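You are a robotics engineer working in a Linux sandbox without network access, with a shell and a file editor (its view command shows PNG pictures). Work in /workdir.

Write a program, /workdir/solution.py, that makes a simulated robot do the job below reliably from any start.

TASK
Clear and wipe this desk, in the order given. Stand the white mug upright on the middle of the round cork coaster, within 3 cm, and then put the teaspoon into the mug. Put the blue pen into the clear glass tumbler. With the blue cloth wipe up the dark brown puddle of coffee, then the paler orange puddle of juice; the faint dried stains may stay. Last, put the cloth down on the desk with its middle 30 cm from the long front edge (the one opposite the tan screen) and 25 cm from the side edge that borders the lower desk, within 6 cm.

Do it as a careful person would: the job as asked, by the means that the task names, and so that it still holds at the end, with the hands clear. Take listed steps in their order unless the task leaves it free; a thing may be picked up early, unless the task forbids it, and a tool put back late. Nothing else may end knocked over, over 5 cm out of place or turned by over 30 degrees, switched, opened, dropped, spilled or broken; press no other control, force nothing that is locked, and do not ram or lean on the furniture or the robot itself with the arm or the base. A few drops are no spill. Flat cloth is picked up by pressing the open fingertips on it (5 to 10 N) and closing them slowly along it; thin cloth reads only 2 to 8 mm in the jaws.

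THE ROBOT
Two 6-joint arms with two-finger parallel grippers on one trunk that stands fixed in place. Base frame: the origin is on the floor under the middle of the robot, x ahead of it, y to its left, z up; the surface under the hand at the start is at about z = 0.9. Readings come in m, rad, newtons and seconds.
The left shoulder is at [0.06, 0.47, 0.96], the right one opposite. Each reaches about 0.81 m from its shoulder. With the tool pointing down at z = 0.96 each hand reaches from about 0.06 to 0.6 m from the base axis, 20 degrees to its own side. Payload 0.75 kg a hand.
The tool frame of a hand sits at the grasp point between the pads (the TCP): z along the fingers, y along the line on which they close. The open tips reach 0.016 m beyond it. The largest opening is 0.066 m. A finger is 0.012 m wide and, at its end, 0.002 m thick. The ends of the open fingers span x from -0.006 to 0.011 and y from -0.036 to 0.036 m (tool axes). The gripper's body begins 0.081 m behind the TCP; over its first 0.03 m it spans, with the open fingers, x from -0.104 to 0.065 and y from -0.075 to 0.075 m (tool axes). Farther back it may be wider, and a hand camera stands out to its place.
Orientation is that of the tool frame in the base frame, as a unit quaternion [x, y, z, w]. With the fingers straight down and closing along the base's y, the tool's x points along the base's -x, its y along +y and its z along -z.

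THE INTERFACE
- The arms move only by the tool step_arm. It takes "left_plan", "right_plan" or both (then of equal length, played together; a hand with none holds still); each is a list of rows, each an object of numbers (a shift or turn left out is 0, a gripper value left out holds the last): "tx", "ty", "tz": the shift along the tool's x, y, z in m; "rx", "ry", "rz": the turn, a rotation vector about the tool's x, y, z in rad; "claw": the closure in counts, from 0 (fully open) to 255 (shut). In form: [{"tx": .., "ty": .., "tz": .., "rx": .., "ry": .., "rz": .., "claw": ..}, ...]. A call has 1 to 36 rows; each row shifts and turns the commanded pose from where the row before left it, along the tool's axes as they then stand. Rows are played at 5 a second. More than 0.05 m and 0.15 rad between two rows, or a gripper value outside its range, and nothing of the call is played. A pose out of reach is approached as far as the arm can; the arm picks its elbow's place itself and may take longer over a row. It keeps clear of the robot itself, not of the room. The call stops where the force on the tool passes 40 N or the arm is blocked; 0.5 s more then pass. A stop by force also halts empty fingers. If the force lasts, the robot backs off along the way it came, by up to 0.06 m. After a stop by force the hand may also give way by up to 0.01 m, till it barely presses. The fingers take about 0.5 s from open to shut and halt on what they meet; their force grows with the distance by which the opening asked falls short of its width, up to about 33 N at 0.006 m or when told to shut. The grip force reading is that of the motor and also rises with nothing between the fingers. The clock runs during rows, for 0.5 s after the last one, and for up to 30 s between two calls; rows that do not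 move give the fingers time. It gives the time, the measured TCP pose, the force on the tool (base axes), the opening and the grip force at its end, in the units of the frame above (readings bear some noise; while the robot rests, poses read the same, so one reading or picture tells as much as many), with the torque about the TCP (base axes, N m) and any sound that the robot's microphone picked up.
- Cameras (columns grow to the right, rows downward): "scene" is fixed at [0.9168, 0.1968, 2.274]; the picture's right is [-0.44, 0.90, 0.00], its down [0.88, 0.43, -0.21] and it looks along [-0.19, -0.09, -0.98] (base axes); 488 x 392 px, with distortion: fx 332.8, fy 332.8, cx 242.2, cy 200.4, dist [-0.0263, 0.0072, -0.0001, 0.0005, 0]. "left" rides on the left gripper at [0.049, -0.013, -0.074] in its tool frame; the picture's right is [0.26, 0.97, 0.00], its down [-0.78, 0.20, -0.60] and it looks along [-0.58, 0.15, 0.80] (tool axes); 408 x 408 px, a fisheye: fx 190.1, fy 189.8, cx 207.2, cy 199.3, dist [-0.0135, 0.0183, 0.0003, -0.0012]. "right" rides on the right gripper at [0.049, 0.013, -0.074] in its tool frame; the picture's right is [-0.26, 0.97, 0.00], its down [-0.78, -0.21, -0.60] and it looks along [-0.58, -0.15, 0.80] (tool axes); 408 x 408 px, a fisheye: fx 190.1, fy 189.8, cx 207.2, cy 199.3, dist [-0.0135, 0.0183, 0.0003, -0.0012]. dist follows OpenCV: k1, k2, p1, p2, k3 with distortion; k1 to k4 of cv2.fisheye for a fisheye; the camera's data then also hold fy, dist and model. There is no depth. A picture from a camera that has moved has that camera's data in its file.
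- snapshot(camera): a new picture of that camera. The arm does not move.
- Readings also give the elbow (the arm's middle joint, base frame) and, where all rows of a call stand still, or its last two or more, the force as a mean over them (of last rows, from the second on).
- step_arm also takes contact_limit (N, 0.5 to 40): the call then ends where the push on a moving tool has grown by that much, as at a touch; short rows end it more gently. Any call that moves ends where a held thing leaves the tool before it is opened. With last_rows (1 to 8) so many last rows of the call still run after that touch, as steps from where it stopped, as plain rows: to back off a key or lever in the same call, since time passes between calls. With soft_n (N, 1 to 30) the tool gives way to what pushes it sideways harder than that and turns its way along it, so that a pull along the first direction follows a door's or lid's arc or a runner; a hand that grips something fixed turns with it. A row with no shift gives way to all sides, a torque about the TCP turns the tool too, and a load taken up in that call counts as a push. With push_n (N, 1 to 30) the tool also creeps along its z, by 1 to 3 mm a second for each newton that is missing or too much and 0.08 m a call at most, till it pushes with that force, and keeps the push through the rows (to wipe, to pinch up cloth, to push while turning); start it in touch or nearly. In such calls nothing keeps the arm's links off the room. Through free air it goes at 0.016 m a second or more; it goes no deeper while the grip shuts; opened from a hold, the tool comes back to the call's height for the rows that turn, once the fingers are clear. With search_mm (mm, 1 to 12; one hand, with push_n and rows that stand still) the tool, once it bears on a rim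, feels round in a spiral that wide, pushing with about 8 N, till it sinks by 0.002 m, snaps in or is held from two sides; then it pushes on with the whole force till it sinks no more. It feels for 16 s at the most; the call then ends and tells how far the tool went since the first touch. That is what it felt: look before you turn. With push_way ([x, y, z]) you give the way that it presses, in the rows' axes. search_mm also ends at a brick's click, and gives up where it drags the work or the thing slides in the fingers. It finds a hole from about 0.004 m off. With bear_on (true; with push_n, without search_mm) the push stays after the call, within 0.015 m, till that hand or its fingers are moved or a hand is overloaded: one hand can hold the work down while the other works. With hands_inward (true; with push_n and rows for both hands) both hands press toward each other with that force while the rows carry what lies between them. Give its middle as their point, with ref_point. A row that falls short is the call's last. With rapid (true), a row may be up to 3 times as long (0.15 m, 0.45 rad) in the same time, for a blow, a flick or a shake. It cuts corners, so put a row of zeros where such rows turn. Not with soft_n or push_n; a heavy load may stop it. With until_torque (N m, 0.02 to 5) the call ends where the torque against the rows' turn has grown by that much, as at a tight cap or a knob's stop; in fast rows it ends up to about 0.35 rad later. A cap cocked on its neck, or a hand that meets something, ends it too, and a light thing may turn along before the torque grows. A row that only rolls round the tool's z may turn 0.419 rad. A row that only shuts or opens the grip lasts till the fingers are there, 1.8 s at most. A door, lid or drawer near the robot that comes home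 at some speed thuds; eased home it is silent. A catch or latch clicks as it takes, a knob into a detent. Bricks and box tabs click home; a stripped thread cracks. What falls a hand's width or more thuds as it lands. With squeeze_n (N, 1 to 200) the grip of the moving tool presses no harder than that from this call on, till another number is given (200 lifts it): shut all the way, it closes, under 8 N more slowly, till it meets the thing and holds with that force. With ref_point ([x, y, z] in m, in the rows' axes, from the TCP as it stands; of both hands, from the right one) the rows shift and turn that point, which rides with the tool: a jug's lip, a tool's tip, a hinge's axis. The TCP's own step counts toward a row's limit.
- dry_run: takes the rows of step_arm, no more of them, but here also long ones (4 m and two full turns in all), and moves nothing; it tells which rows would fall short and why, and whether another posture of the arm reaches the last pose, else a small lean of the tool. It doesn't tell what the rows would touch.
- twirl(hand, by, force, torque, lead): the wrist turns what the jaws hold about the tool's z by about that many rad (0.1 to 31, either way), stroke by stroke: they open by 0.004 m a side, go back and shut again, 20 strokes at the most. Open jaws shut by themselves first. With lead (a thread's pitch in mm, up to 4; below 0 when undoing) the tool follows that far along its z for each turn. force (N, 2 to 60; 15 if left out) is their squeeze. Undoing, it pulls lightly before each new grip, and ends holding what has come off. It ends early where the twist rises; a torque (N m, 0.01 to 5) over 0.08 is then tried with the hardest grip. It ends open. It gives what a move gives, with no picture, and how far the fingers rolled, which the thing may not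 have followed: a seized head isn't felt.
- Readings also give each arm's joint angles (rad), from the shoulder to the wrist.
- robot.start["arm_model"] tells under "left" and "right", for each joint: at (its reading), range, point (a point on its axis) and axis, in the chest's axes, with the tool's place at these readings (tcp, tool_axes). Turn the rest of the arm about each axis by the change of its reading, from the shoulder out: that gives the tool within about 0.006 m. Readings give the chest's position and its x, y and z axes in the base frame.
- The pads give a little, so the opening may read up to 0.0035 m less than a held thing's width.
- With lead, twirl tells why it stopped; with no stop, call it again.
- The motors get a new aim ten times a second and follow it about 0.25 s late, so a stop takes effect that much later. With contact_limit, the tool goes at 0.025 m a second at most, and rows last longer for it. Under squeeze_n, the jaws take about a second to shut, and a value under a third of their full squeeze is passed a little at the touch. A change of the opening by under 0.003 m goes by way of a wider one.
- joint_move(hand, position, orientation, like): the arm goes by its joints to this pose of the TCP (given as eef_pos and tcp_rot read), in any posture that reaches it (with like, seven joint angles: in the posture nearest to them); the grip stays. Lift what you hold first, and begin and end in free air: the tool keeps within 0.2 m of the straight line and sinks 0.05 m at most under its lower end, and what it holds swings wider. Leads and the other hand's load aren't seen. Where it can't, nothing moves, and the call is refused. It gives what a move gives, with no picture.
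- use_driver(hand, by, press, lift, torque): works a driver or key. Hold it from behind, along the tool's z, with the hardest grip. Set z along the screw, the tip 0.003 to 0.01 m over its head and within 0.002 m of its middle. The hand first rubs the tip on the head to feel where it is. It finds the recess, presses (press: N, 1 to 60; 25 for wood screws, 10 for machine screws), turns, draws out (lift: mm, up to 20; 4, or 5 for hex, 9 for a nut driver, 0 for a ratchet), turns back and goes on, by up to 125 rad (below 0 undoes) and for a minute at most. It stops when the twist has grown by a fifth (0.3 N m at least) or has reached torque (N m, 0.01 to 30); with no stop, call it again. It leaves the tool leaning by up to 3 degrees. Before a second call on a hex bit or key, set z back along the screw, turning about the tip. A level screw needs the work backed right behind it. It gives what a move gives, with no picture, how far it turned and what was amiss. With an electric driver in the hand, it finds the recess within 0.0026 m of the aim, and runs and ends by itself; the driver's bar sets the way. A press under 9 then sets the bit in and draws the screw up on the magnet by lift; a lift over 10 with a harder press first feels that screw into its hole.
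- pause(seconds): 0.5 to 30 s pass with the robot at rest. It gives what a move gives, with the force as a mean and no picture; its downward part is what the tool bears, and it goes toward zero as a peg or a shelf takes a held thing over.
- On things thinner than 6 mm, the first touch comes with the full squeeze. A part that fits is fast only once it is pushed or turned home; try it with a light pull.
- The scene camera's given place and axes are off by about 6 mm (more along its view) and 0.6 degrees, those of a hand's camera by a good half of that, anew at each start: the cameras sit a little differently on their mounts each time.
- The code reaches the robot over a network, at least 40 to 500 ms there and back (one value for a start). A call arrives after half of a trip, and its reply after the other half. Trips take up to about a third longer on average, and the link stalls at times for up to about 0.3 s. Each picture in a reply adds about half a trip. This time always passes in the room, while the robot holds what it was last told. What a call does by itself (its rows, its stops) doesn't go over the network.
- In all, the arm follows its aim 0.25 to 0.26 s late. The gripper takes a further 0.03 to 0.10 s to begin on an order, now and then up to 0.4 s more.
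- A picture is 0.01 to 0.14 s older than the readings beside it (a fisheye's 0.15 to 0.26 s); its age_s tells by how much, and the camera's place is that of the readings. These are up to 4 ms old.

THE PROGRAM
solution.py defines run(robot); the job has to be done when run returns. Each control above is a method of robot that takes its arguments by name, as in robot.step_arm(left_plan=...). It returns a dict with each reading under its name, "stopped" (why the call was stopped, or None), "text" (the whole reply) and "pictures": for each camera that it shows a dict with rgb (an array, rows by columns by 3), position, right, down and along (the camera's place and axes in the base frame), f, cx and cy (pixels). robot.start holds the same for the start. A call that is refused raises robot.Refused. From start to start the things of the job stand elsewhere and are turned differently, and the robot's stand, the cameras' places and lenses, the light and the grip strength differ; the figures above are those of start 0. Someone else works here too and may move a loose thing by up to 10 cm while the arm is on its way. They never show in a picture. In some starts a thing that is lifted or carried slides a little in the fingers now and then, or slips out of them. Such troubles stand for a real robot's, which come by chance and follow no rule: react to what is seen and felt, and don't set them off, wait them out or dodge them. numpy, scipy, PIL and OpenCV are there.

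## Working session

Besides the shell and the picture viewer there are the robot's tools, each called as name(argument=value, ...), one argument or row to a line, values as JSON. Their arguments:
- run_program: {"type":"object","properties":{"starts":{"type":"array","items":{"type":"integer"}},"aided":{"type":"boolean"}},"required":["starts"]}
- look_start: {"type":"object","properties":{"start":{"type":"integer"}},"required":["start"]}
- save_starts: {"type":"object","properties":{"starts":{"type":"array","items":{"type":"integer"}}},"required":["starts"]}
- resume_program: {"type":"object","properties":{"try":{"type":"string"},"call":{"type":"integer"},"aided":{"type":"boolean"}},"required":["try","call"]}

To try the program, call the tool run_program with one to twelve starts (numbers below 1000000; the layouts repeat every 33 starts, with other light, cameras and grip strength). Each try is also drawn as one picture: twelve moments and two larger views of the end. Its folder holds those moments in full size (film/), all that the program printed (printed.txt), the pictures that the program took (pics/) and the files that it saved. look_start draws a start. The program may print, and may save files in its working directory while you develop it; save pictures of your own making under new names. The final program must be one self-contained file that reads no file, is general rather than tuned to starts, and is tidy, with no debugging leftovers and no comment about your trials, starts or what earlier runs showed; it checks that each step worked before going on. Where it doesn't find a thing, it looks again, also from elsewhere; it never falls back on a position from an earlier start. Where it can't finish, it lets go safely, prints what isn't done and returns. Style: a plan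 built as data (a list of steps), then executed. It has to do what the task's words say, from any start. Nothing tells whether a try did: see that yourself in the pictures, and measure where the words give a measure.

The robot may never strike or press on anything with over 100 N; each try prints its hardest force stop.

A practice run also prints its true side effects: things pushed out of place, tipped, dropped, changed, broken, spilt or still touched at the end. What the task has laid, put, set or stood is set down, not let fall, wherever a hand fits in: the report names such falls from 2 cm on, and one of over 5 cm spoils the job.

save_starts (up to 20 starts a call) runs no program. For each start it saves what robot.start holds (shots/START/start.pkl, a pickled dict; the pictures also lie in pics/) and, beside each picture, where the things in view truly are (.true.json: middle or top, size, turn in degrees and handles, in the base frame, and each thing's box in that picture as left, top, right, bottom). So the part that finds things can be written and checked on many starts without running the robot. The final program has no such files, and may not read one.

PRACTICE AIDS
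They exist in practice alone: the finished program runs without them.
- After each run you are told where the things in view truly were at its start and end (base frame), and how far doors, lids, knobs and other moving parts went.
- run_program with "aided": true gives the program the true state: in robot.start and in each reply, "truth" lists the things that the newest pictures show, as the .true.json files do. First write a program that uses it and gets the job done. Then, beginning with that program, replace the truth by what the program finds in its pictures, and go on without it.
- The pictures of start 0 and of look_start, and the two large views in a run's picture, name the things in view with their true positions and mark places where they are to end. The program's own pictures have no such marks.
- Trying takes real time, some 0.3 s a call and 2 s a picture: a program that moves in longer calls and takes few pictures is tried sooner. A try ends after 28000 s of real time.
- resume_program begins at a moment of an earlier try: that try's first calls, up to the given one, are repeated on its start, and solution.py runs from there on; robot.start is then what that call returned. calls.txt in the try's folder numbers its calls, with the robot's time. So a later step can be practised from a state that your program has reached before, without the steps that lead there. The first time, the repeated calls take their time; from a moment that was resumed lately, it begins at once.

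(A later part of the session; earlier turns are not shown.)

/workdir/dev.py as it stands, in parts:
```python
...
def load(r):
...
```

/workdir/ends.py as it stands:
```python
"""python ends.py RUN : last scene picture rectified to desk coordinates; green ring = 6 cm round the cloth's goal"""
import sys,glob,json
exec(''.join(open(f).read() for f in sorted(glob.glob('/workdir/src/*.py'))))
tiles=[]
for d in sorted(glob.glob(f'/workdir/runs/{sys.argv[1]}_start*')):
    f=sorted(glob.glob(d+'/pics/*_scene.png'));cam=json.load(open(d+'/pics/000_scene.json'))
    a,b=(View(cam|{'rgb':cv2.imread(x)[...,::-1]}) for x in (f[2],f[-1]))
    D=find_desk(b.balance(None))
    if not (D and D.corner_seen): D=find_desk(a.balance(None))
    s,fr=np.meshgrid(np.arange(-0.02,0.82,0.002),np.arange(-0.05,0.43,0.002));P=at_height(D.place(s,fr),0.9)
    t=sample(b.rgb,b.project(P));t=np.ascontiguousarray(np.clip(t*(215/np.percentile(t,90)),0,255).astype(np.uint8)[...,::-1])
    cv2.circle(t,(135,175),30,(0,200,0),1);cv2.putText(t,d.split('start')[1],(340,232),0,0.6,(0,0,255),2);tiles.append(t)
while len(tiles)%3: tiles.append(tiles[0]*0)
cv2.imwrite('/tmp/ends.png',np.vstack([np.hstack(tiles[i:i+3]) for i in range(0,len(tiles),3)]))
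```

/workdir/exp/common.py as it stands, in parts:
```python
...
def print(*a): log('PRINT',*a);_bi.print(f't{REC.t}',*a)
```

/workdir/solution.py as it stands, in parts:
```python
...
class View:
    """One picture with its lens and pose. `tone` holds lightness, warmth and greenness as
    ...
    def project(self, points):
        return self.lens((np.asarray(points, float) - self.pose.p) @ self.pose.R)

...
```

```bash
cd /workdir && sed -n 2100,2400p solution.py
```

```text
def slide(cell, poses, speed):
    """Go through these poses, pressing on the desk as the hand does at the first."""
    arm = cell.arm
    pressed = (forward(arm.side, arm.aim).p[2] - poses[0].p[2]) * UP
    legs = [arm.line(a.moved(pressed), b.moved(pressed)) for a, b in zip(poses, poses[1:])]
    if any(leg is None for leg in legs):
        raise Setback(f"the {arm.side} arm cannot reach that far")
    arm.follow(np.vstack(legs), speed, free=False)


def let_go(cell, gap, back, up):
    """Open the jaws and draw the hand back and up."""
    arm = cell.arm
    arm.grip(gap, 4)
    if cell.load in (*CUPS, *STICKS) and cell.load not in cell.in_cups:
        cell.things[cell.load] = cell.carried()
    cell.bear(None)
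    arm.withdraw(up * UP - back * arm.pose.R[:, 2], -0.05 * arm.pose.R[:, 2], up * UP)
    arm.withdraw(0.03 * (UP - arm.pose.R[:, 2]), -0.04 * arm.pose.R[:, 2])


def set_down(cell, over, down):
    carry(cell, over)
    lower(cell, down)
    let_go(cell, cell.grip.gap, 0.03, 0.04)


def recover(cell):
    """Come to rest after a setback: put back what is held, open the hand and draw it clear."""
    if cell.grip is None:
        return
    arm = cell.arm
    if norm(arm.pose.p - cell.grip.grasp.p) < 0.08:
        cell.misses.append(cell.grip.grasp)
    if cell.load and holds(cell):
        lowest = arm.pose.apply(cell.load_points())[:, 2].min()
        rise = DESK_Z + (MUG_HEIGHT + 0.03 if held_upright(cell) else 0.018) - lowest
        if rise > 0.005:
            arm.withdraw(rise * UP)
        set_down(cell, lifted(cell.load, cell.grip), cell.grip.rest)
    elif cell.load or arm.pose.p[2] < DESK_Z + LOOSE_HEIGHT:
        let_go(cell, max(arm.gap, cell.grip.gap), 0.03, 0.04)


# ---------------------------------------------------------------------------------------------
# The steps of the job, and how each is checked. A check gives None where it cannot tell.
# ---------------------------------------------------------------------------------------------
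def stand_mug(cell):
    reach_for(cell, "mug", lambda: plan_mug(cell.room("mug"), cell.things["mug"], cell.things["coaster"]))
    take_by_rim(cell, "mug")
    over, down = bring_to(cell, "coaster", stand_on)
    if not lower(cell, down, unit(down.p - over.p)):
        raise Setback("the mug did not come to stand")
    let_go(cell, RIM_GAP, 0.03, 0.04)
    cell.survey()


def mug_stands(cell):
    """Both the mug's axis and its middle, handle included, have to be near the coaster's middle."""
    if {"mug", "coaster"} <= set(cell.things):
        axis = cell.things["mug"].xy - cell.things["coaster"].xy
        off = max(norm(axis), norm(axis + 0.019 * heading(cell.things["mug"].angle)) - 0.004)
        if not 0.023 < off < 0.03:
            return off <= 0.023
    return None


def put_into(name, cup, cell):
    """Put a stick into its cup, or else do what has to come first: stand the tumbler aside where
    it bars the way, bring the stick to lie where it is easy to take, put the tumbler back."""
    def plan(*without):
        room, then = cell.room(name, *without), cell.things | {"tumbler": cell.vacated or cell.things["tumbler"]}
        return plan_stick(room, Room(cell.desk, then, (name,), cell.misses) if cell.vacated or without else room, then[name],
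                          then[cup], name == "pen", free_spots(cell.desk, cell.things, name, cell.vacated))

    def hopeless(grip):
        return grip is None or grip.cost > HOPELESS

    in_place, grip = tumbler_in_place(cell), plan()
    if in_place and hopeless(grip) and not hopeless(plan("tumbler")):
        if places := places_aside(cell.desk, cell.things, name):
            return shift_tumbler(cell, places)
    if grip is None and name == "spoon":
        grip = plan("pen")
    if not (cell.vacated and (grip is None or grip.purpose == "insert")):
        grip = reach_for(cell, name, plan, grip)
    if cell.vacated and (grip is None or grip.purpose == "insert"):
        return return_tumbler(cell)
    lower(cell, grip.grasp, ease=grip.purpose != "nudge")
    if grip.purpose == "nudge":
        slide(cell, (grip.grasp, *grip.delivery), 0.04)
        let_go(cell, 0.0, 0.0, 0.04)
    elif grip.purpose == "relay":
        take(cell, name)
        set_down(cell, *grip.delivery)
    else:
        take(cell, name)
        return insert(cell, name, cup)
    cell.survey()


def shift_tumbler(cell, places):
    grip = reach_for(cell, "tumbler", lambda: plan_shift(cell.room("tumbler"), cell.things["tumbler"], places))
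    cell.vacated = cell.vacated or cell.things["tumbler"]
    take_by_rim(cell, "tumbler")
    set_down(cell, *grip.delivery)
    cell.survey()


def return_tumbler(cell):
    shift_tumbler(cell, [(0.0, cell.vacated.xy)])


def tumbler_in_place(cell):
    if cell.vacated and "tumbler" in cell.things and norm(cell.things["tumbler"].xy - cell.vacated.xy) < 0.025:
        cell.vacated = None
    return not cell.vacated


def insert(cell, name, cup):
    """Stand the held stick in the cup. Whether it was let go or has slipped, see where it is then."""
    before = cell.scene
    try:
        over, down = bring_to(cell, cup, insert_into)
        if np.abs(joints_for(cell.grip.side, over) - cell.arm.q).max() > 0.08:
            carry(cell, over)
        lower(cell, down, unit(down.p - over.p))
    except Setback as trouble:
        if holds(cell):
            raise
        print(f"On the way to the {cup}: {trouble}")
    delivered = holds(cell)
    cell.in_cups[name], cell.things[cup].filled = cup, True
    let_go(cell, 0.03, 0.05, 0.02)
    cell.survey()
    astray = find_things(cell.scene, cell.desk, [name], cell.cups | cell.things).get(name)
    shows_inside = change_at(before, cell.scene, cell.cups[cup]) > 6e-5
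    if not (shows_inside and not (astray and astray.score > 0.55) or delivered and not astray):
        del cell.in_cups[name]
        cell.cups[cup].filled = False
        cell.note(cell.scene)


def stands_in(name, cell):
    return name in cell.in_cups


def hold_cloth(cell):
    """Pinch the cloth up across its middle, unless it is in the hand."""
    if cell.load != "cloth":
        grip = reach_for(cell, "cloth", lambda: plan_cloth(cell.room("cloth"), cell.things, cell.desk.cloth_place))
        if not lower(cell, grip.grasp, ease=False):
            raise Setback("the fingers did not meet the cloth")
        take(cell, "cloth", 10)
    return cell.arm


def wipe(name, cell):
    arm = hold_cloth(cell)
    cost, poses = scrub_over(cell.room(), cell.grip, cell.things, name)
    if not np.isfinite(cost):
        raise Setback(f"no way to wipe the {name} was found")
    carry(cell, poses[0])
    if not lower(cell, poses[1], ease=False):
        raise Setback("the cloth did not meet the desk")
    slide(cell, poses[1:], 0.06)
    aside = poses[0].moved(0.05 * unit(poses[1].p - poses[2].p) + 0.03 * UP)
    arm.glide(poses[-1].moved(CLOTH_LIFT * UP), 0.1)
    check_hold(cell)
    for lookout in (aside, lifted("cloth", cell.grip), cell.grip.delivery[0]):
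        if np.isfinite(strain(cell.room(), arm.side, [lookout], arm.gap, cell.load_points())):
            carry(cell, lookout)
        if (dry := is_dry(cell.puddles[name], [cell.scene_view(), cell.hand_view(arm)])) is not None:
            break
    if dry is not False:
        cell.wiped.add(name)
        del cell.things[name]


def is_dry(puddle, views):
    """Whether no wet patch is left at or around a puddle's place; None if that place is hidden."""
    grid = Grid.around(puddle.xy, 0.06, 0.002)
    shown, wet = np.zeros((2, *grid.xy.shape[:2]), bool)
    for view in views:
        tone, seen = view.top(grid)
        seen &= ~morph(tone[..., 1] < -0.15, cv2.MORPH_DILATE, 2) & (grid.distance(puddle.xy) < 0.06)
        shown |= seen
        wet |= seen & (blur(tone[..., 1], 1.5) > 0.1) & (tone[..., 0] > -1.3)
    if wet.sum() * grid.cell ** 2 > 2e-4:
        return False
    return True if shown[grid.distance(puddle.xy) < 0.035].mean() > 0.8 else None


def is_wiped(name, cell):
    return name in cell.wiped


def lay_cloth(cell):
    arm = hold_cloth(cell)
    cost, poses = lay_at(cell.room(), cell.grip, cell.things, cell.desk.cloth_place)
    if not np.isfinite(cost):
        raise Setback("no way to lay the cloth down was found")
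    carry(cell, poses[0])
    arm.glide(poses[1].moved(0.006 * UP), 0.06)
    let_go(cell, CLOTH_RELEASE_GAP, 0.05, 0.015)
    cell.survey()
    cell.wiped -= {name for name, puddle in cell.puddles.items() if is_dry(puddle, [cell.scene]) is False}
    cell.note(cell.scene)


def cloth_lies(cell):
    if cell.load == "cloth" or len(cell.wiped) < len(PUDDLES):
        return False
    return norm(cell.things["cloth"].xy - cell.desk.cloth_place) < 0.045 if "cloth" in cell.things else None


# ---------------------------------------------------------------------------------------------
# The plan
# ---------------------------------------------------------------------------------------------
@dataclass(frozen=True)
class Step:
    words: str
    needs: tuple
    act: object
    check: object


PLAN = [
    Step("find the desk and calibrate", (), Cell.prepare, lambda cell: cell.prepared),
    Step("stand the mug on the coaster", ("mug", "coaster"), stand_mug, mug_stands),
    Step("put the teaspoon into the mug", ("spoon", "mug", "tumbler"),
         partial(put_into, "spoon", "mug"), partial(stands_in, "spoon")),
    Step("put the pen into the tumbler", ("pen", "tumbler"),
         partial(put_into, "pen", "tumbler"), partial(stands_in, "pen")),
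    Step("wipe up the coffee", ("cloth", "coffee"), partial(wipe, "coffee"), partial(is_wiped, "coffee")),
    Step("wipe up the juice", ("cloth", "juice"), partial(wipe, "juice"), partial(is_wiped, "juice")),
    Step("lay the cloth down at its place", ("cloth",), lay_cloth, cloth_lies),
]
ON_GIVING_UP = [Step("put the tumbler back", ("tumbler",), return_tumbler, tumbler_in_place)]
ATTEMPTS = 12


def come_to_rest(cell):
    """Let go of everything safely, fold the arms away and look at the desk."""
    for _ in range(4):
        try:
            recover(cell)
            return cell.desk and cell.survey()
        except Exception as trouble:
            print(f"While letting go: {trouble}")


def execute(cell, plan):
    """Always work on the first step that is not seen to be done. After any trouble, a refused call
    included, come to rest and try afresh. Gives the steps left undone."""
    done, tries = {}, Counter()
    while True:
        done |= {step: verdict for step in plan if (verdict := step.check(cell)) is not None}
        undone = [step for step in plan if not done.get(step)]
        if not undone or tries[undone[0]] == ATTEMPTS:
            return undone
        step = undone[0]
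        tries[step] += 1
        missing = [name for name in step.needs if name not in cell.things and name != cell.load]
        try:
            if cell.load and (missing or cell.load != "cloth" or "cloth" not in step.needs):
                come_to_rest(cell)
            elif missing:
                cell.search(missing)
            else:
                step.act(cell)
                cell.doubted.clear()
        except Exception as trouble:
            print(f"While trying to {step.words}: {trouble}")
            come_to_rest(cell)


def run(robot):
    cell = Cell(robot)
    undone = execute(cell, PLAN)
    if undone:
        come_to_rest(cell)
        undone += execute(cell, ON_GIVING_UP)
        print("Not done: " + "; ".join(step.words for step in undone))
    else:
        print("The desk is cleared and wiped.")
```

run_program(
  starts=[3003,3005,3006,3008,3009,3011,3012,3015,3017,3018,3020,3021],
  aided=false,
)

```text
start 3003: the program ran to its end; ended at 350 s after 180 calls; force stops 0; side effects: none; picture: runs/026_start3003/film.png
truly, at the start (base frame, m): mug middle [0.38, -0.101, 0.947], turned -45.0 degrees; coaster middle [0.61, -0.099, 0.903], turned -141.0 degrees; teaspoon middle [0.443, 0.03, 0.907], turned -83.0 degrees; pen middle [0.57, 0.092, 0.905], turned -45.0 degrees; tumbler middle [0.616, 0.161, 0.946], turned -164.0 degrees; blue microfibre cloth middle [0.372, -0.322, 0.909], its own corners [[0.486, -0.306, 0.903], [0.461, -0.317, 0.925], [0.458, -0.321, 0.928], [0.485, -0.307, 0.901]], 14% lying open; left desk top top [0.891, -0.184, 0.9], turned -135.0 degrees
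truly, at the end (base frame, m): mug middle [0.612, -0.102, 0.953], turned -1.0 degrees; coaster middle [0.609, -0.098, 0.903], turned -139.0 degrees; teaspoon middle [0.583, -0.079, 0.978], turned -66.0 degrees; pen middle [0.626, 0.154, 0.969], turned 133.0 degrees; tumbler middle [0.616, 0.16, 0.946], turned -164.0 degrees; blue microfibre cloth middle [0.49, -0.281, 0.918], its own corners [[0.562, -0.298, 0.901], [0.573, -0.282, 0.924], [0.571, -0.283, 0.926], [0.556, -0.273, 0.901]], 11% lying open; left desk top top [0.891, -0.184, 0.9], turned -135.0 degrees
The desk is cleared and wiped.

start 3005: the program ran to its end; ended at 353 s after 209 calls; force stops 0; side effects: none; picture: runs/026_start3005/film.png
truly, at the start (base frame, m): mug middle [0.479, 0.017, 0.947], turned -45.0 degrees; coaster middle [0.653, -0.033, 0.903], turned -149.0 degrees; teaspoon middle [0.551, 0.087, 0.907], turned 119.0 degrees; pen middle [0.638, 0.14, 0.905], turned -40.0 degrees; tumbler middle [0.718, 0.232, 0.946], turned -57.0 degrees; blue microfibre cloth middle [0.443, -0.251, 0.909], its own corners [[0.557, -0.235, 0.903], [0.531, -0.246, 0.925], [0.529, -0.25, 0.928], [0.556, -0.237, 0.901]], 14% lying open; left desk top top [0.962, -0.113, 0.9], turned -135.0 degrees
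truly, at the end (base frame, m): mug middle [0.657, -0.037, 0.953], turned 6.0 degrees; coaster middle [0.653, -0.033, 0.903], turned -148.0 degrees; teaspoon middle [0.657, -0.03, 0.977], turned -163.0 degrees; pen middle [0.73, 0.231, 0.969], turned 180.0 degrees; tumbler middle [0.718, 0.232, 0.946], turned -57.0 degrees; blue microfibre cloth middle [0.557, -0.21, 0.919], its own corners [[0.606, -0.255, 0.901], [0.631, -0.245, 0.919], [0.632, -0.242, 0.923], [0.624, -0.227, 0.901]], 10% lying open; left desk top top [0.962, -0.113, 0.9], turned -135.0 degrees
While trying to put the teaspoon into the mug: the spoon is not in the hand
The desk is cleared and wiped.

start 3006: the program ran to its end; ended at 379 s after 189 calls; force stops 0; side effects: none; picture: runs/026_start3006/film.png
truly, at the start (base frame, m): mug middle [0.38, -0.126, 0.947], turned -45.0 degrees; coaster middle [0.564, -0.206, 0.903], turned 40.0 degrees; teaspoon middle [0.475, -0.066, 0.907], turned 128.0 degrees; pen middle [0.569, -0.076, 0.905], turned -41.0 degrees; tumbler middle [0.669, 0.068, 0.946], turned 50.0 degrees; blue microfibre cloth middle [0.372, -0.393, 0.909], its own corners [[0.486, -0.376, 0.903], [0.461, -0.388, 0.925], [0.458, -0.391, 0.928], [0.485, -0.378, 0.901]], 14% lying open; left desk top top [0.891, -0.254, 0.9], turned -135.0 degrees
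truly, at the end (base frame, m): mug middle [0.572, -0.21, 0.953], turned -28.0 degrees; coaster middle [0.565, -0.205, 0.903], turned 40.0 degrees; teaspoon middle [0.576, -0.211, 0.977], turned 151.0 degrees; pen middle [0.662, 0.076, 0.969], turned -50.0 degrees; tumbler middle [0.669, 0.068, 0.946], turned 50.0 degrees; blue microfibre cloth middle [0.488, -0.347, 0.918], its own corners [[0.553, -0.389, 0.901], [0.564, -0.378, 0.923], [0.563, -0.378, 0.926], [0.558, -0.336, 0.904]], 10% lying open; left desk top top [0.891, -0.254, 0.9], turned -135.0 degrees
The desk is cleared and wiped.

start 3008: the program ran to its end; ended at 510 s after 413 calls; force stops 9, the hardest at 40 N; side effects: none; picture: runs/026_start3008/film.png
truly, at the start (base frame, m): mug middle [0.462, -0.024, 0.947], turned -45.0 degrees; coaster middle [0.682, -0.093, 0.903], turned 91.0 degrees; teaspoon middle [0.583, 0.062, 0.907], turned 117.0 degrees; pen middle [0.631, 0.144, 0.905], turned 129.0 degrees; tumbler middle [0.691, 0.297, 0.946], turned 71.0 degrees; blue microfibre cloth middle [0.443, -0.251, 0.909], its own corners [[0.557, -0.235, 0.903], [0.531, -0.246, 0.925], [0.529, -0.25, 0.928], [0.556, -0.237, 0.901]], 14% lying open; left desk top top [0.962, -0.113, 0.9], turned -135.0 degrees
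truly, at the end (base frame, m): mug middle [0.689, -0.095, 0.953], turned 17.0 degrees; coaster middle [0.682, -0.088, 0.903], turned 98.0 degrees; teaspoon middle [0.692, -0.087, 0.978], turned -153.0 degrees; pen middle [0.68, 0.304, 0.969], turned 136.0 degrees; tumbler middle [0.692, 0.297, 0.946], turned 71.0 degrees; blue microfibre cloth middle [0.556, -0.202, 0.916], its own corners [[0.598, -0.268, 0.902], [0.621, -0.256, 0.918], [0.619, -0.256, 0.92], [0.594, -0.259, 0.901]], 11% lying open; left desk top top [0.962, -0.113, 0.9], turned -135.0 degrees
The desk is cleared and wiped.

start 3009: the program ran to its end; ended at 312 s after 163 calls; force stops 0; side effects: none; picture: runs/026_start3009/film.png
truly, at the start (base frame, m): mug middle [0.355, -0.056, 0.947], turned -45.0 degrees; coaster middle [0.561, -0.095, 0.903], turned 123.0 degrees; teaspoon middle [0.44, 0.018, 0.907], turned -33.0 degrees; pen middle [0.535, 0.137, 0.905], turned 81.0 degrees; tumbler middle [0.719, 0.137, 0.946], turned -6.0 degrees; blue microfibre cloth middle [0.372, -0.322, 0.909], its own corners [[0.486, -0.306, 0.903], [0.461, -0.317, 0.925], [0.458, -0.321, 0.928], [0.485, -0.307, 0.901]], 14% lying open; left desk top top [0.891, -0.184, 0.9], turned -135.0 degrees
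truly, at the end (base frame, m): mug middle [0.568, -0.099, 0.953], turned -23.0 degrees; coaster middle [0.561, -0.096, 0.903], turned 124.0 degrees; teaspoon middle [0.558, -0.113, 0.977], turned 118.0 degrees; pen middle [0.709, 0.146, 0.969], turned 116.0 degrees; tumbler middle [0.719, 0.137, 0.946], turned -6.0 degrees; blue microfibre cloth middle [0.491, -0.277, 0.917], its own corners [[0.554, -0.286, 0.903], [0.574, -0.273, 0.912], [0.573, -0.273, 0.914], [0.548, -0.289, 0.903]], 11% lying open; left desk top top [0.891, -0.184, 0.9], turned -135.0 degrees
truly, parts that move: spray bottle trigger turns from 0 (shut) to 20 (open) degrees: -0 at the start, -0 to -0 on the way, -0 at the end
The desk is cleared and wiped.

start 3011: the program ran to its end; ended at 395 s after 208 calls; force stops 0; side effects: none; picture: runs/026_start3011/film.png
truly, at the start (base frame, m): mug middle [0.346, -0.076, 0.947], turned -45.0 degrees; coaster middle [0.542, -0.168, 0.903], turned -75.0 degrees; teaspoon middle [0.439, 0.018, 0.907], turned 171.0 degrees; pen middle [0.6, -0.008, 0.905], turned 129.0 degrees; tumbler middle [0.625, 0.195, 0.946], turned 177.0 degrees; blue microfibre cloth middle [0.372, -0.322, 0.909], its own corners [[0.486, -0.306, 0.903], [0.461, -0.317, 0.925], [0.458, -0.321, 0.928], [0.485, -0.307, 0.901]], 14% lying open; left desk top top [0.891, -0.184, 0.9], turned -135.0 degrees
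truly, at the end (base frame, m): mug middle [0.553, -0.172, 0.953], turned -43.0 degrees; coaster middle [0.547, -0.165, 0.903], turned -74.0 degrees; teaspoon middle [0.549, -0.167, 0.969], turned 162.0 degrees; pen middle [0.617, 0.205, 0.969], turned 125.0 degrees; tumbler middle [0.625, 0.195, 0.946], turned 177.0 degrees; blue microfibre cloth middle [0.476, -0.282, 0.916], its own corners [[0.516, -0.342, 0.904], [0.541, -0.335, 0.915], [0.539, -0.334, 0.918], [0.519, -0.337, 0.902]], 11% lying open; left desk top top [0.891, -0.184, 0.9], turned -135.0 degrees
While trying to put the teaspoon into the mug: the left arm stopped: stopped in row 9 (left hand): the held thing left the tool; the commanded pose is now the measured one
On the way to the mug: the right arm stopped: stopped (right hand): the held thing left the tool; the commanded pose is now the measured one
The desk is cleared and wiped.

start 3012: the program ran to its end; ended at 273 s after 157 calls; force stops 0; side effects: none; picture: runs/026_start3012/film.png
truly, at the start (base frame, m): mug middle [0.419, 0.566, 0.947], turned 45.0 degrees; coaster middle [0.381, 0.757, 0.903], turned -42.0 degrees; teaspoon middle [0.327, 0.486, 0.907], turned 138.0 degrees; pen middle [0.252, 0.695, 0.905], turned -121.0 degrees; tumbler middle [0.19, 0.846, 0.946], turned -117.0 degrees; blue microfibre cloth middle [0.605, 0.514, 0.909], its own corners [[0.589, 0.627, 0.903], [0.6, 0.602, 0.925], [0.604, 0.6, 0.928], [0.59, 0.626, 0.901]], 14% lying open; left desk top top [0.467, 1.032, 0.9], turned -45.0 degrees
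truly, at the end (base frame, m): mug middle [0.392, 0.762, 0.953], turned 40.0 degrees; coaster middle [0.382, 0.759, 0.903], turned -42.0 degrees; tumbler middle [0.19, 0.846, 0.946], turned -117.0 degrees; blue microfibre cloth middle [0.562, 0.621, 0.919], its own corners [[0.543, 0.707, 0.901], [0.542, 0.703, 0.913], [0.542, 0.702, 0.916], [0.516, 0.685, 0.901]], 10% lying open; left desk top top [0.467, 1.032, 0.9], turned -45.0 degrees
truly, parts that move: spray bottle trigger turns from 0 (shut) to 20 (open) degrees: -0 at the start, -0 to -0 on the way, -0 at the end
The desk is cleared and wiped.

start 3015: the program ran to its end; ended at 286 s after 172 calls; force stops 0; side effects: none; picture: runs/026_start3015/film.png
truly, at the start (base frame, m): mug middle [0.372, -0.065, 0.947], turned -45.0 degrees; coaster middle [0.516, -0.193, 0.903], turned -73.0 degrees; teaspoon middle [0.531, -0.057, 0.907], turned -42.0 degrees; pen middle [0.552, 0.066, 0.905], turned 173.0 degrees; tumbler middle [0.667, 0.127, 0.946], turned 64.0 degrees; blue microfibre cloth middle [0.372, -0.322, 0.909], its own corners [[0.486, -0.306, 0.903], [0.461, -0.317, 0.925], [0.458, -0.321, 0.928], [0.485, -0.307, 0.901]], 14% lying open; left desk top top [0.891, -0.184, 0.9], turned -135.0 degrees
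truly, at the end (base frame, m): mug middle [0.529, -0.193, 0.953], turned 3.0 degrees; coaster middle [0.516, -0.192, 0.903], turned -73.0 degrees; teaspoon middle [0.533, -0.198, 0.977], turned -179.0 degrees; pen middle [0.656, 0.134, 0.969], turned 139.0 degrees; tumbler middle [0.667, 0.127, 0.946], turned 64.0 degrees; blue microfibre cloth middle [0.487, -0.306, 0.917], its own corners [[0.54, -0.364, 0.903], [0.553, -0.358, 0.916], [0.554, -0.357, 0.92], [0.544, -0.327, 0.902]], 11% lying open; left desk top top [0.891, -0.184, 0.9], turned -135.0 degrees
The desk is cleared and wiped.

start 3017: the program ran to its end; ended at 322 s after 190 calls; force stops 0; side effects: none; picture: runs/026_start3017/film.png
truly, at the start (base frame, m): mug middle [0.528, -0.084, 0.947], turned -45.0 degrees; coaster middle [0.651, -0.142, 0.903], turned -135.0 degrees; teaspoon middle [0.508, 0.045, 0.907], turned -139.0 degrees; pen middle [0.633, 0.145, 0.905], turned 135.0 degrees; tumbler middle [0.698, 0.203, 0.946], turned -95.0 degrees; blue microfibre cloth middle [0.443, -0.251, 0.909], its own corners [[0.557, -0.235, 0.903], [0.531, -0.246, 0.925], [0.529, -0.25, 0.928], [0.556, -0.237, 0.901]], 14% lying open; left desk top top [0.962, -0.113, 0.9], turned -135.0 degrees
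truly, at the end (base frame, m): mug middle [0.658, -0.15, 0.953], turned -39.0 degrees; coaster middle [0.654, -0.141, 0.903], turned -134.0 degrees; teaspoon middle [0.668, -0.142, 0.978], turned -176.0 degrees; pen middle [0.707, 0.193, 0.968], turned -46.0 degrees; tumbler middle [0.698, 0.203, 0.946], turned -95.0 degrees; blue microfibre cloth middle [0.544, -0.219, 0.919], its own corners [[0.534, -0.29, 0.903], [0.551, -0.295, 0.915], [0.553, -0.295, 0.919], [0.522, -0.276, 0.903]], 10% lying open; left desk top top [0.962, -0.113, 0.9], turned -135.0 degrees
The desk is cleared and wiped.

start 3018: the program ran to its end; ended at 394 s after 188 calls; force stops 0; side effects: none; picture: runs/026_start3018/film.png
truly, at the start (base frame, m): mug middle [0.417, -0.059, 0.947], turned -45.0 degrees; coaster middle [0.591, -0.206, 0.903], turned -2.0 degrees; teaspoon middle [0.491, 0.067, 0.907], turned 68.0 degrees; pen middle [0.614, 0.023, 0.905], turned 91.0 degrees; tumbler middle [0.648, 0.164, 0.946], turned 117.0 degrees; blue microfibre cloth middle [0.372, -0.322, 0.909], its own corners [[0.486, -0.306, 0.903], [0.461, -0.317, 0.925], [0.458, -0.321, 0.928], [0.485, -0.307, 0.901]], 14% lying open; left desk top top [0.891, -0.184, 0.9], turned -135.0 degrees
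truly, at the end (base frame, m): mug middle [0.601, -0.212, 0.953], turned -39.0 degrees; coaster middle [0.598, -0.202, 0.903], turned -1.0 degrees; teaspoon middle [0.609, -0.196, 0.977], turned -172.0 degrees; pen middle [0.647, 0.15, 0.968], turned -73.0 degrees; tumbler middle [0.648, 0.164, 0.946], turned 117.0 degrees; blue microfibre cloth middle [0.477, -0.287, 0.917], its own corners [[0.486, -0.36, 0.904], [0.512, -0.358, 0.914], [0.512, -0.357, 0.917], [0.488, -0.354, 0.901]], 11% lying open; left desk top top [0.891, -0.184, 0.9], turned -135.0 degrees
The desk is cleared and wiped.

start 3020: the program ran to its end; ended at 340 s after 182 calls; force stops 0; side effects: none; picture: runs/026_start3020/film.png
truly, at the start (base frame, m): mug middle [0.397, -0.042, 0.947], turned -45.0 degrees; coaster middle [0.528, -0.124, 0.903], turned -113.0 degrees; teaspoon middle [0.534, 0.035, 0.907], turned 130.0 degrees; pen middle [0.53, 0.111, 0.905], turned 131.0 degrees; tumbler middle [0.632, 0.147, 0.946], turned 92.0 degrees; blue microfibre cloth middle [0.372, -0.322, 0.909], its own corners [[0.486, -0.306, 0.903], [0.461, -0.317, 0.925], [0.458, -0.321, 0.928], [0.485, -0.307, 0.901]], 14% lying open; left desk top top [0.891, -0.184, 0.9], turned -135.0 degrees
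truly, at the end (base frame, m): mug middle [0.539, -0.131, 0.953], turned -46.0 degrees; coaster middle [0.533, -0.122, 0.903], turned -112.0 degrees; teaspoon middle [0.544, -0.124, 0.976], turned 149.0 degrees; pen middle [0.621, 0.139, 0.968], turned -137.0 degrees; tumbler middle [0.632, 0.147, 0.946], turned 92.0 degrees; blue microfibre cloth middle [0.488, -0.289, 0.916], its own corners [[0.574, -0.321, 0.901], [0.57, -0.31, 0.913], [0.568, -0.31, 0.915], [0.539, -0.307, 0.901]], 11% lying open; left desk top top [0.891, -0.184, 0.9], turned -135.0 degrees
The desk is cleared and wiped.

start 3021: the program ran to its end; ended at 513 s after 252 calls; force stops 1, the hardest at 40 N; side effects: none; picture: runs/026_start3021/film.png
truly, at the start (base frame, m): mug middle [0.429, 0.012, 0.947], turned -45.0 degrees; coaster middle [0.564, -0.182, 0.903], turned 167.0 degrees; teaspoon middle [0.506, 0.044, 0.907], turned -38.0 degrees; pen middle [0.581, 0.081, 0.905], turned 161.0 degrees; tumbler middle [0.706, 0.202, 0.946], turned -179.0 degrees; blue microfibre cloth middle [0.408, -0.287, 0.909], its own corners [[0.521, -0.27, 0.903], [0.496, -0.282, 0.925], [0.494, -0.285, 0.928], [0.52, -0.272, 0.901]], 14% lying open; left desk top top [0.926, -0.148, 0.9], turned -135.0 degrees
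truly, at the end (base frame, m): mug middle [0.575, -0.182, 0.953], turned -13.0 degrees; coaster middle [0.568, -0.177, 0.903], turned 167.0 degrees; teaspoon middle [0.577, -0.188, 0.977], turned 150.0 degrees; pen middle [0.709, 0.19, 0.968], turned -76.0 degrees; tumbler middle [0.706, 0.202, 0.946], turned -179.0 degrees; blue microfibre cloth middle [0.506, -0.267, 0.917], its own corners [[0.517, -0.343, 0.901], [0.549, -0.345, 0.92], [0.549, -0.343, 0.922], [0.514, -0.324, 0.902]], 11% lying open; left desk top top [0.926, -0.148, 0.9], turned -135.0 degrees
While trying to put the teaspoon into the mug: the spoon is not in the hand
The desk is cleared and wiped.
```

```bash
cd /workdir && cp solution.py keep/solution_026.py && rm -rf keep/src_026 && cp -r src keep/src_026 && python ends.py 026 && ls runs/026_start3012 runs/026_start3012/film && cat runs/026_start3012/printed.txt
```

```text
runs/026_start3012:
calls.txt
film
film.png
pics
printed.txt
solution.py

runs/026_start3012/film:
00_0s.png
01_15s.png
02_58s.png
03_80s.png
04_108s.png
05_129s.png
06_151s.png
07_159s.png
08_192s.png
09_236s.png
10_273s.png
11_273s.png
The desk is cleared and wiped.
```

View /workdir/runs/026_start3012/film.png

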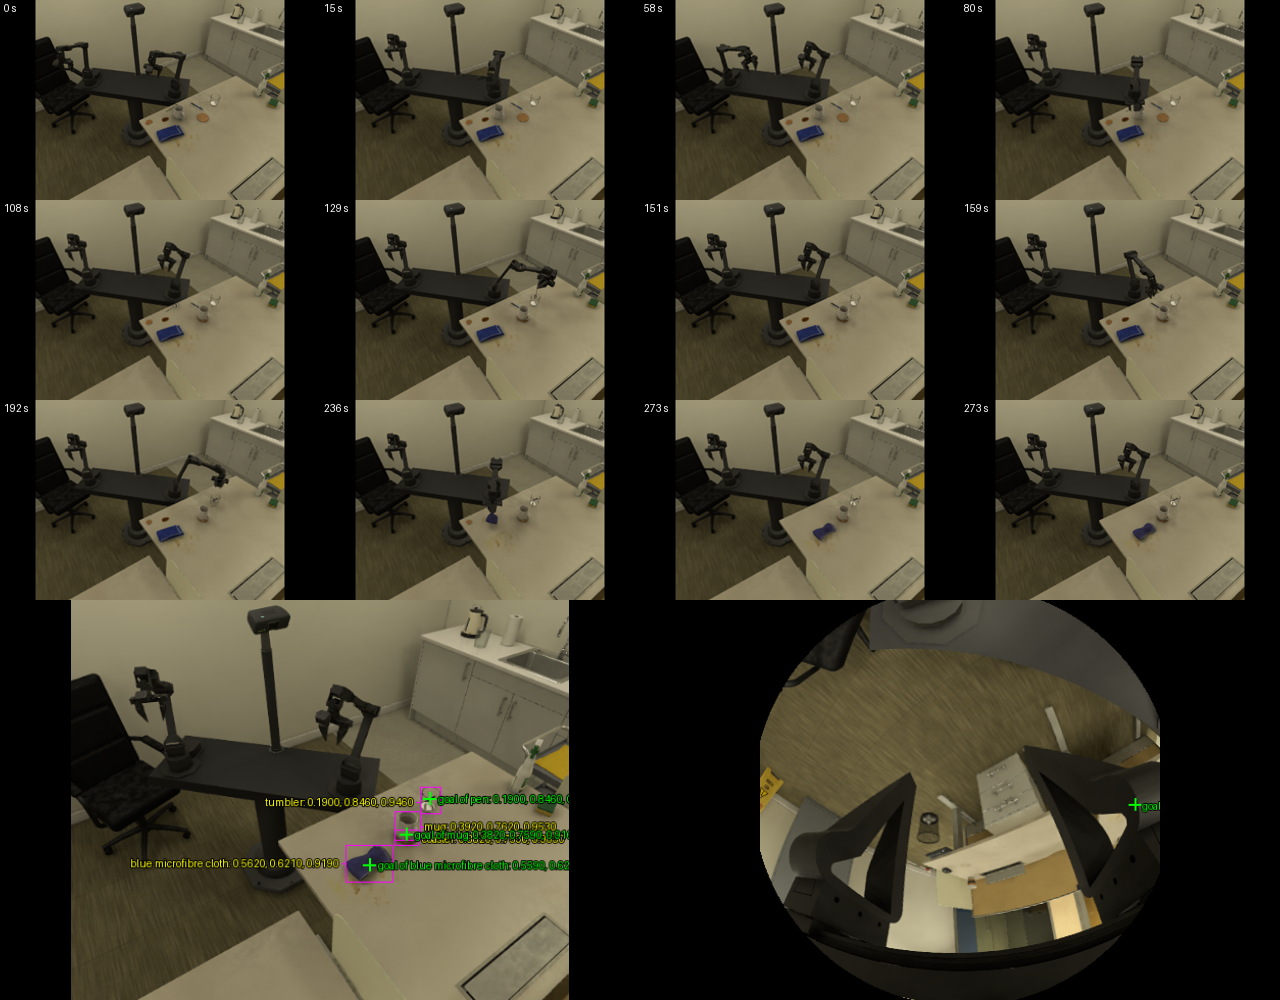

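View /tmp/ends.png

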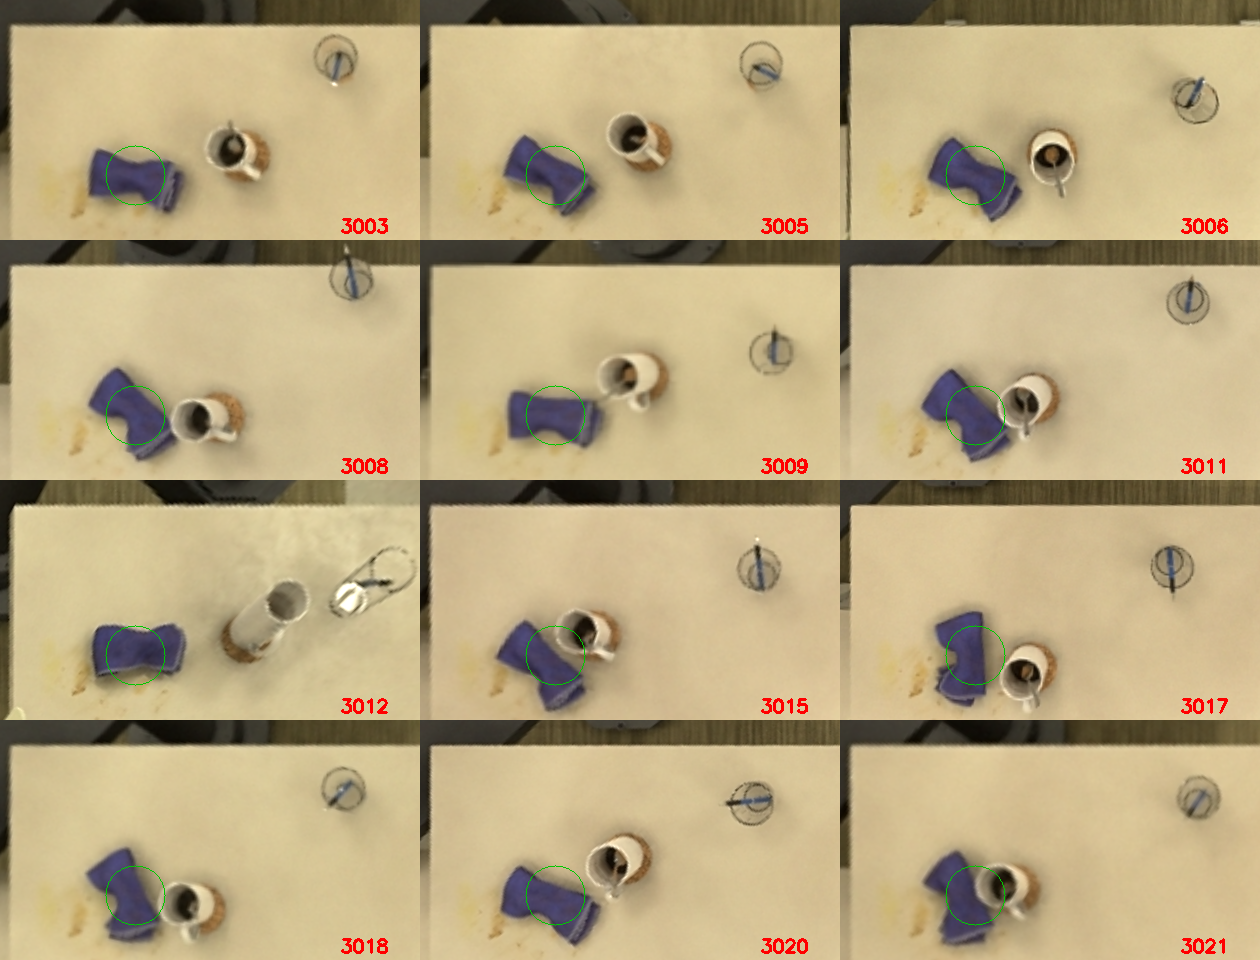

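```bash
cd /workdir && ls runs/026_start3012/pics | grep png | tail -40 | tr '\n' ' '; python - <<'E'
import cv2,numpy as np,glob
d='runs/026_start3012/'
im=cv2.imread(d+'film/11_273s.png');print(im.shape)
E
grep -n "" runs/026_start3012/calls.txt | sed -n 60,125p | cut -c1-110
```

```text
058_left.png 059_scene.png 061_left.png 062_left.png 064_left.png 065_left.png 077_scene.png 079_left.png 089_scene.png 090_left.png 092_scene.png 093_left.png 095_scene.png 096_left.png 097_scene.png 109_scene.png 111_left.png 112_scene.png 113_left.png 114_scene.png 116_left.png 117_scene.png 118_left.png 119_scene.png 120_left.png 130_left.png 131_scene.png 133_left.png 134_scene.png 136_left.png 137_scene.png 146_scene.png 148_left.png 164_scene.png 165_left.png 172_scene.png 173_left.png 175_scene.png 176_left.png 184_scene.png (400, 640, 3)
60:60 104.9 s step_arm
61:61 108.2 s step_arm
62:62 108.2 s snapshot
63:63 112.4 s step_arm
64:64 112.5 s snapshot
65:65 115.0 s step_arm
66:66 116.6 s step_arm
67:67 117.4 s step_arm
68:68 118.2 s joint_move
69:69 120.8 s step_arm
70:70 123.2 s step_arm
71:71 128.7 s step_arm
72:72 128.8 s snapshot
73:73 128.9 s snapshot
74:74 130.4 s step_arm
75:75 130.4 s snapshot
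76:76 130.6 s snapshot
77:77 132.9 s step_arm
78:78 133.0 s snapshot
79:79 133.1 s snapshot
80:80 133.4 s snapshot
81:81 136.7 s step_arm
82:82 138.3 s step_arm
83:83 139.1 s step_arm
84:84 139.8 s step_arm
85:85 140.7 s joint_move
86:86 142.7 s step_arm
87:87 144.7 s step_arm
88:88 146.5 s step_arm
89:89 150.5 s step_arm
90:90 150.6 s snapshot
91:91 156.1 s step_arm
92:92 156.2 s snapshot
93:93 156.5 s snapshot
94:94 156.8 s snapshot
95:95 157.1 s snapshot
96:96 158.5 s step_arm
97:97 158.6 s snapshot
98:98 158.8 s snapshot
99:99 159.2 s snapshot
100:100 159.5 s snapshot
101:101 159.8 s snapshot
102:102 162.4 s step_arm
103:103 164.0 s step_arm
104:104 164.8 s step_arm
105:105 165.6 s joint_move
106:106 168.0 s step_arm
107:107 170.4 s step_arm
108:108 177.1 s step_arm
109:109 177.2 s snapshot
110:110 177.5 s snapshot
111:111 179.7 s step_arm
112:112 179.8 s snapshot
113:113 180.1 s snapshot
114:114 182.3 s step_arm
115:115 182.4 s snapshot
116:116 182.7 s snapshot
117:117 186.0 s step_arm
118:118 187.6 s step_arm
119:119 188.4 s joint_move
120:120 190.4 s step_arm
121:121 192.4 s step_arm
122:122 194.2 s step_arm
123:123 200.6 s step_arm
124:124 200.7 s snapshot
125:125 205.7 s step_arm
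```

```bash
cd /workdir && python - <<'E'
import cv2,numpy as np,glob
d='runs/026_start3012/'
ims=[]
for n in ['111_left','113_left','116_left','130_left','133_left','136_left']:
    ims.append(cv2.imread(d+'pics/'+n+'.png'))
top=np.hstack(ims[:3]);bot=np.hstack(ims[3:])
f=cv2.imread(d+'film/11_273s.png')[170:270,380:500]
f=cv2.resize(f,(490,408),interpolation=cv2.INTER_CUBIC)
f=cv2.copyMakeBorder(f,0,0,0,top.shape[1]-490,0)
cv2.imwrite('/tmp/a.png',np.vstack([top,bot,f]))
E
```

```text
(no output)
```

View /tmp/a.png

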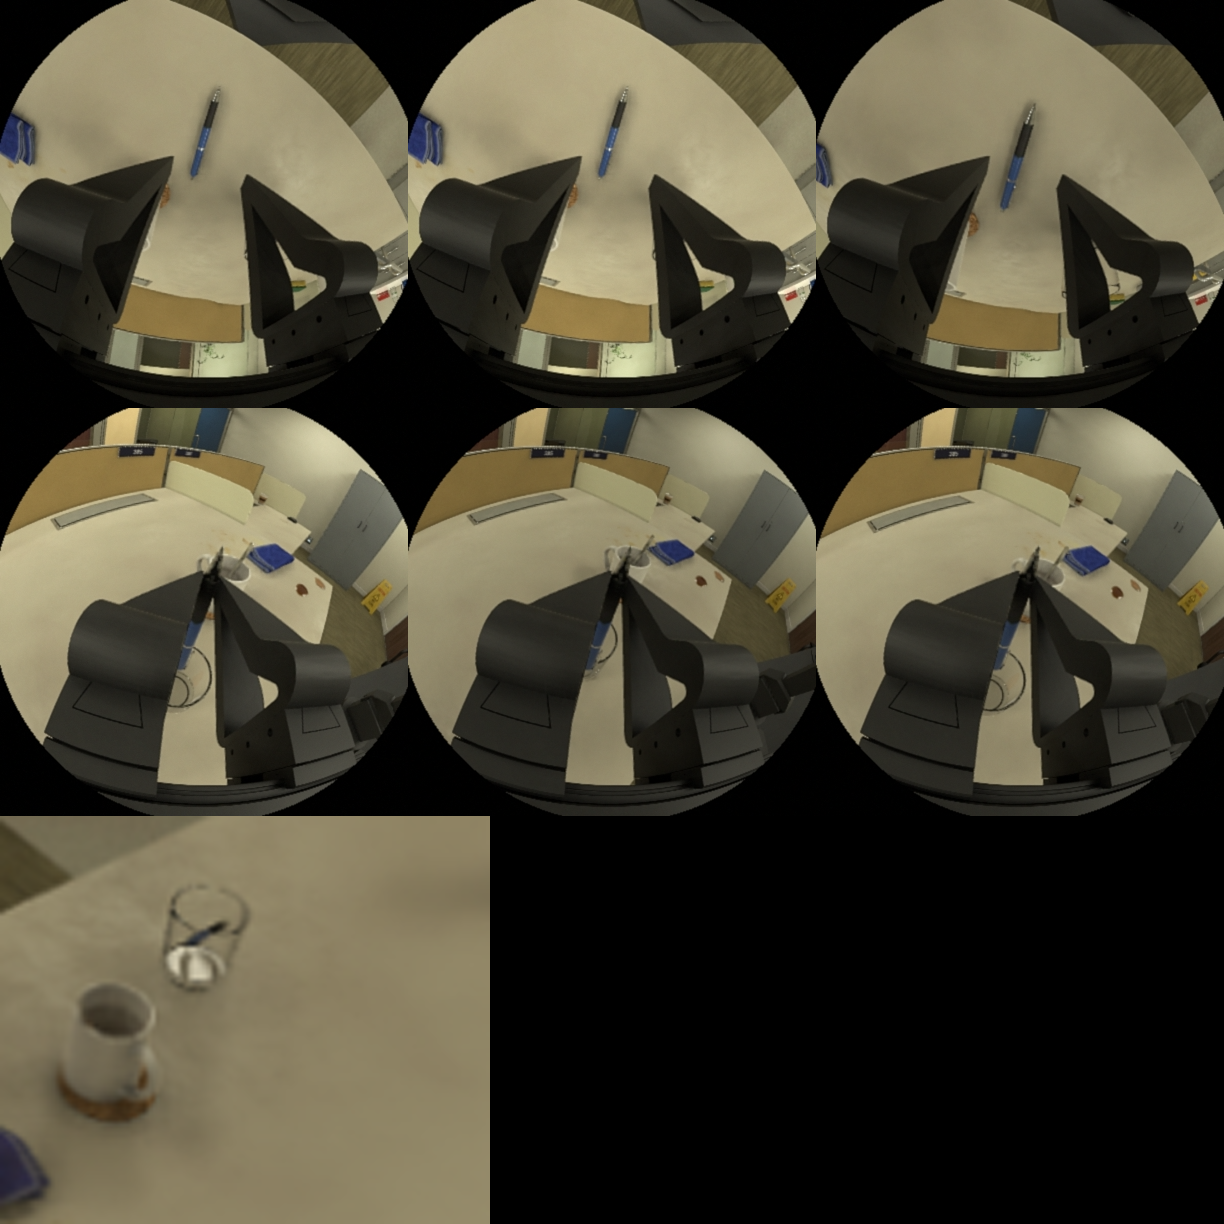

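```bash
cd /workdir && python - <<'E'
import cv2,numpy as np,json
d='runs/026_start3012/pics/'
out=[]
import importlib.util,sys
spec=importlib.util.spec_from_file_location('s','solution.py');s=importlib.util.module_from_spec(spec);sys.modules['s']=s;spec.loader.exec_module(s)
for n in ['133_left','136_left','165_left','173_left','176_left','184_scene']:
    im=cv2.imread(d+n+'.png');j=json.load(open(d+n+'.json'));j['rgb']=im[...,::-1]
    v=s.View(j);u=v.project(np.array([0.392,0.762,0.99]));print(n,u)
    r=50 if 'left' in n else 30
    c=cv2.getRectSubPix(im,(2*r,2*r),tuple(map(float,u)))
    out.append(cv2.resize(c,(400,400),interpolation=cv2.INTER_CUBIC))
cv2.imwrite('/tmp/a.png',np.vstack([np.hstack(out[:3]),np.hstack(out[3:])]))
E
```

```text
133_left [210.187743   147.86609201]
136_left [212.10249682 162.79517813]
165_left [385.09398033 211.13120025]
173_left [446.63531137 -73.05618987]
176_left [ 300.36229818 -160.66174186]
184_scene [332.70831214 219.087665  ]
```

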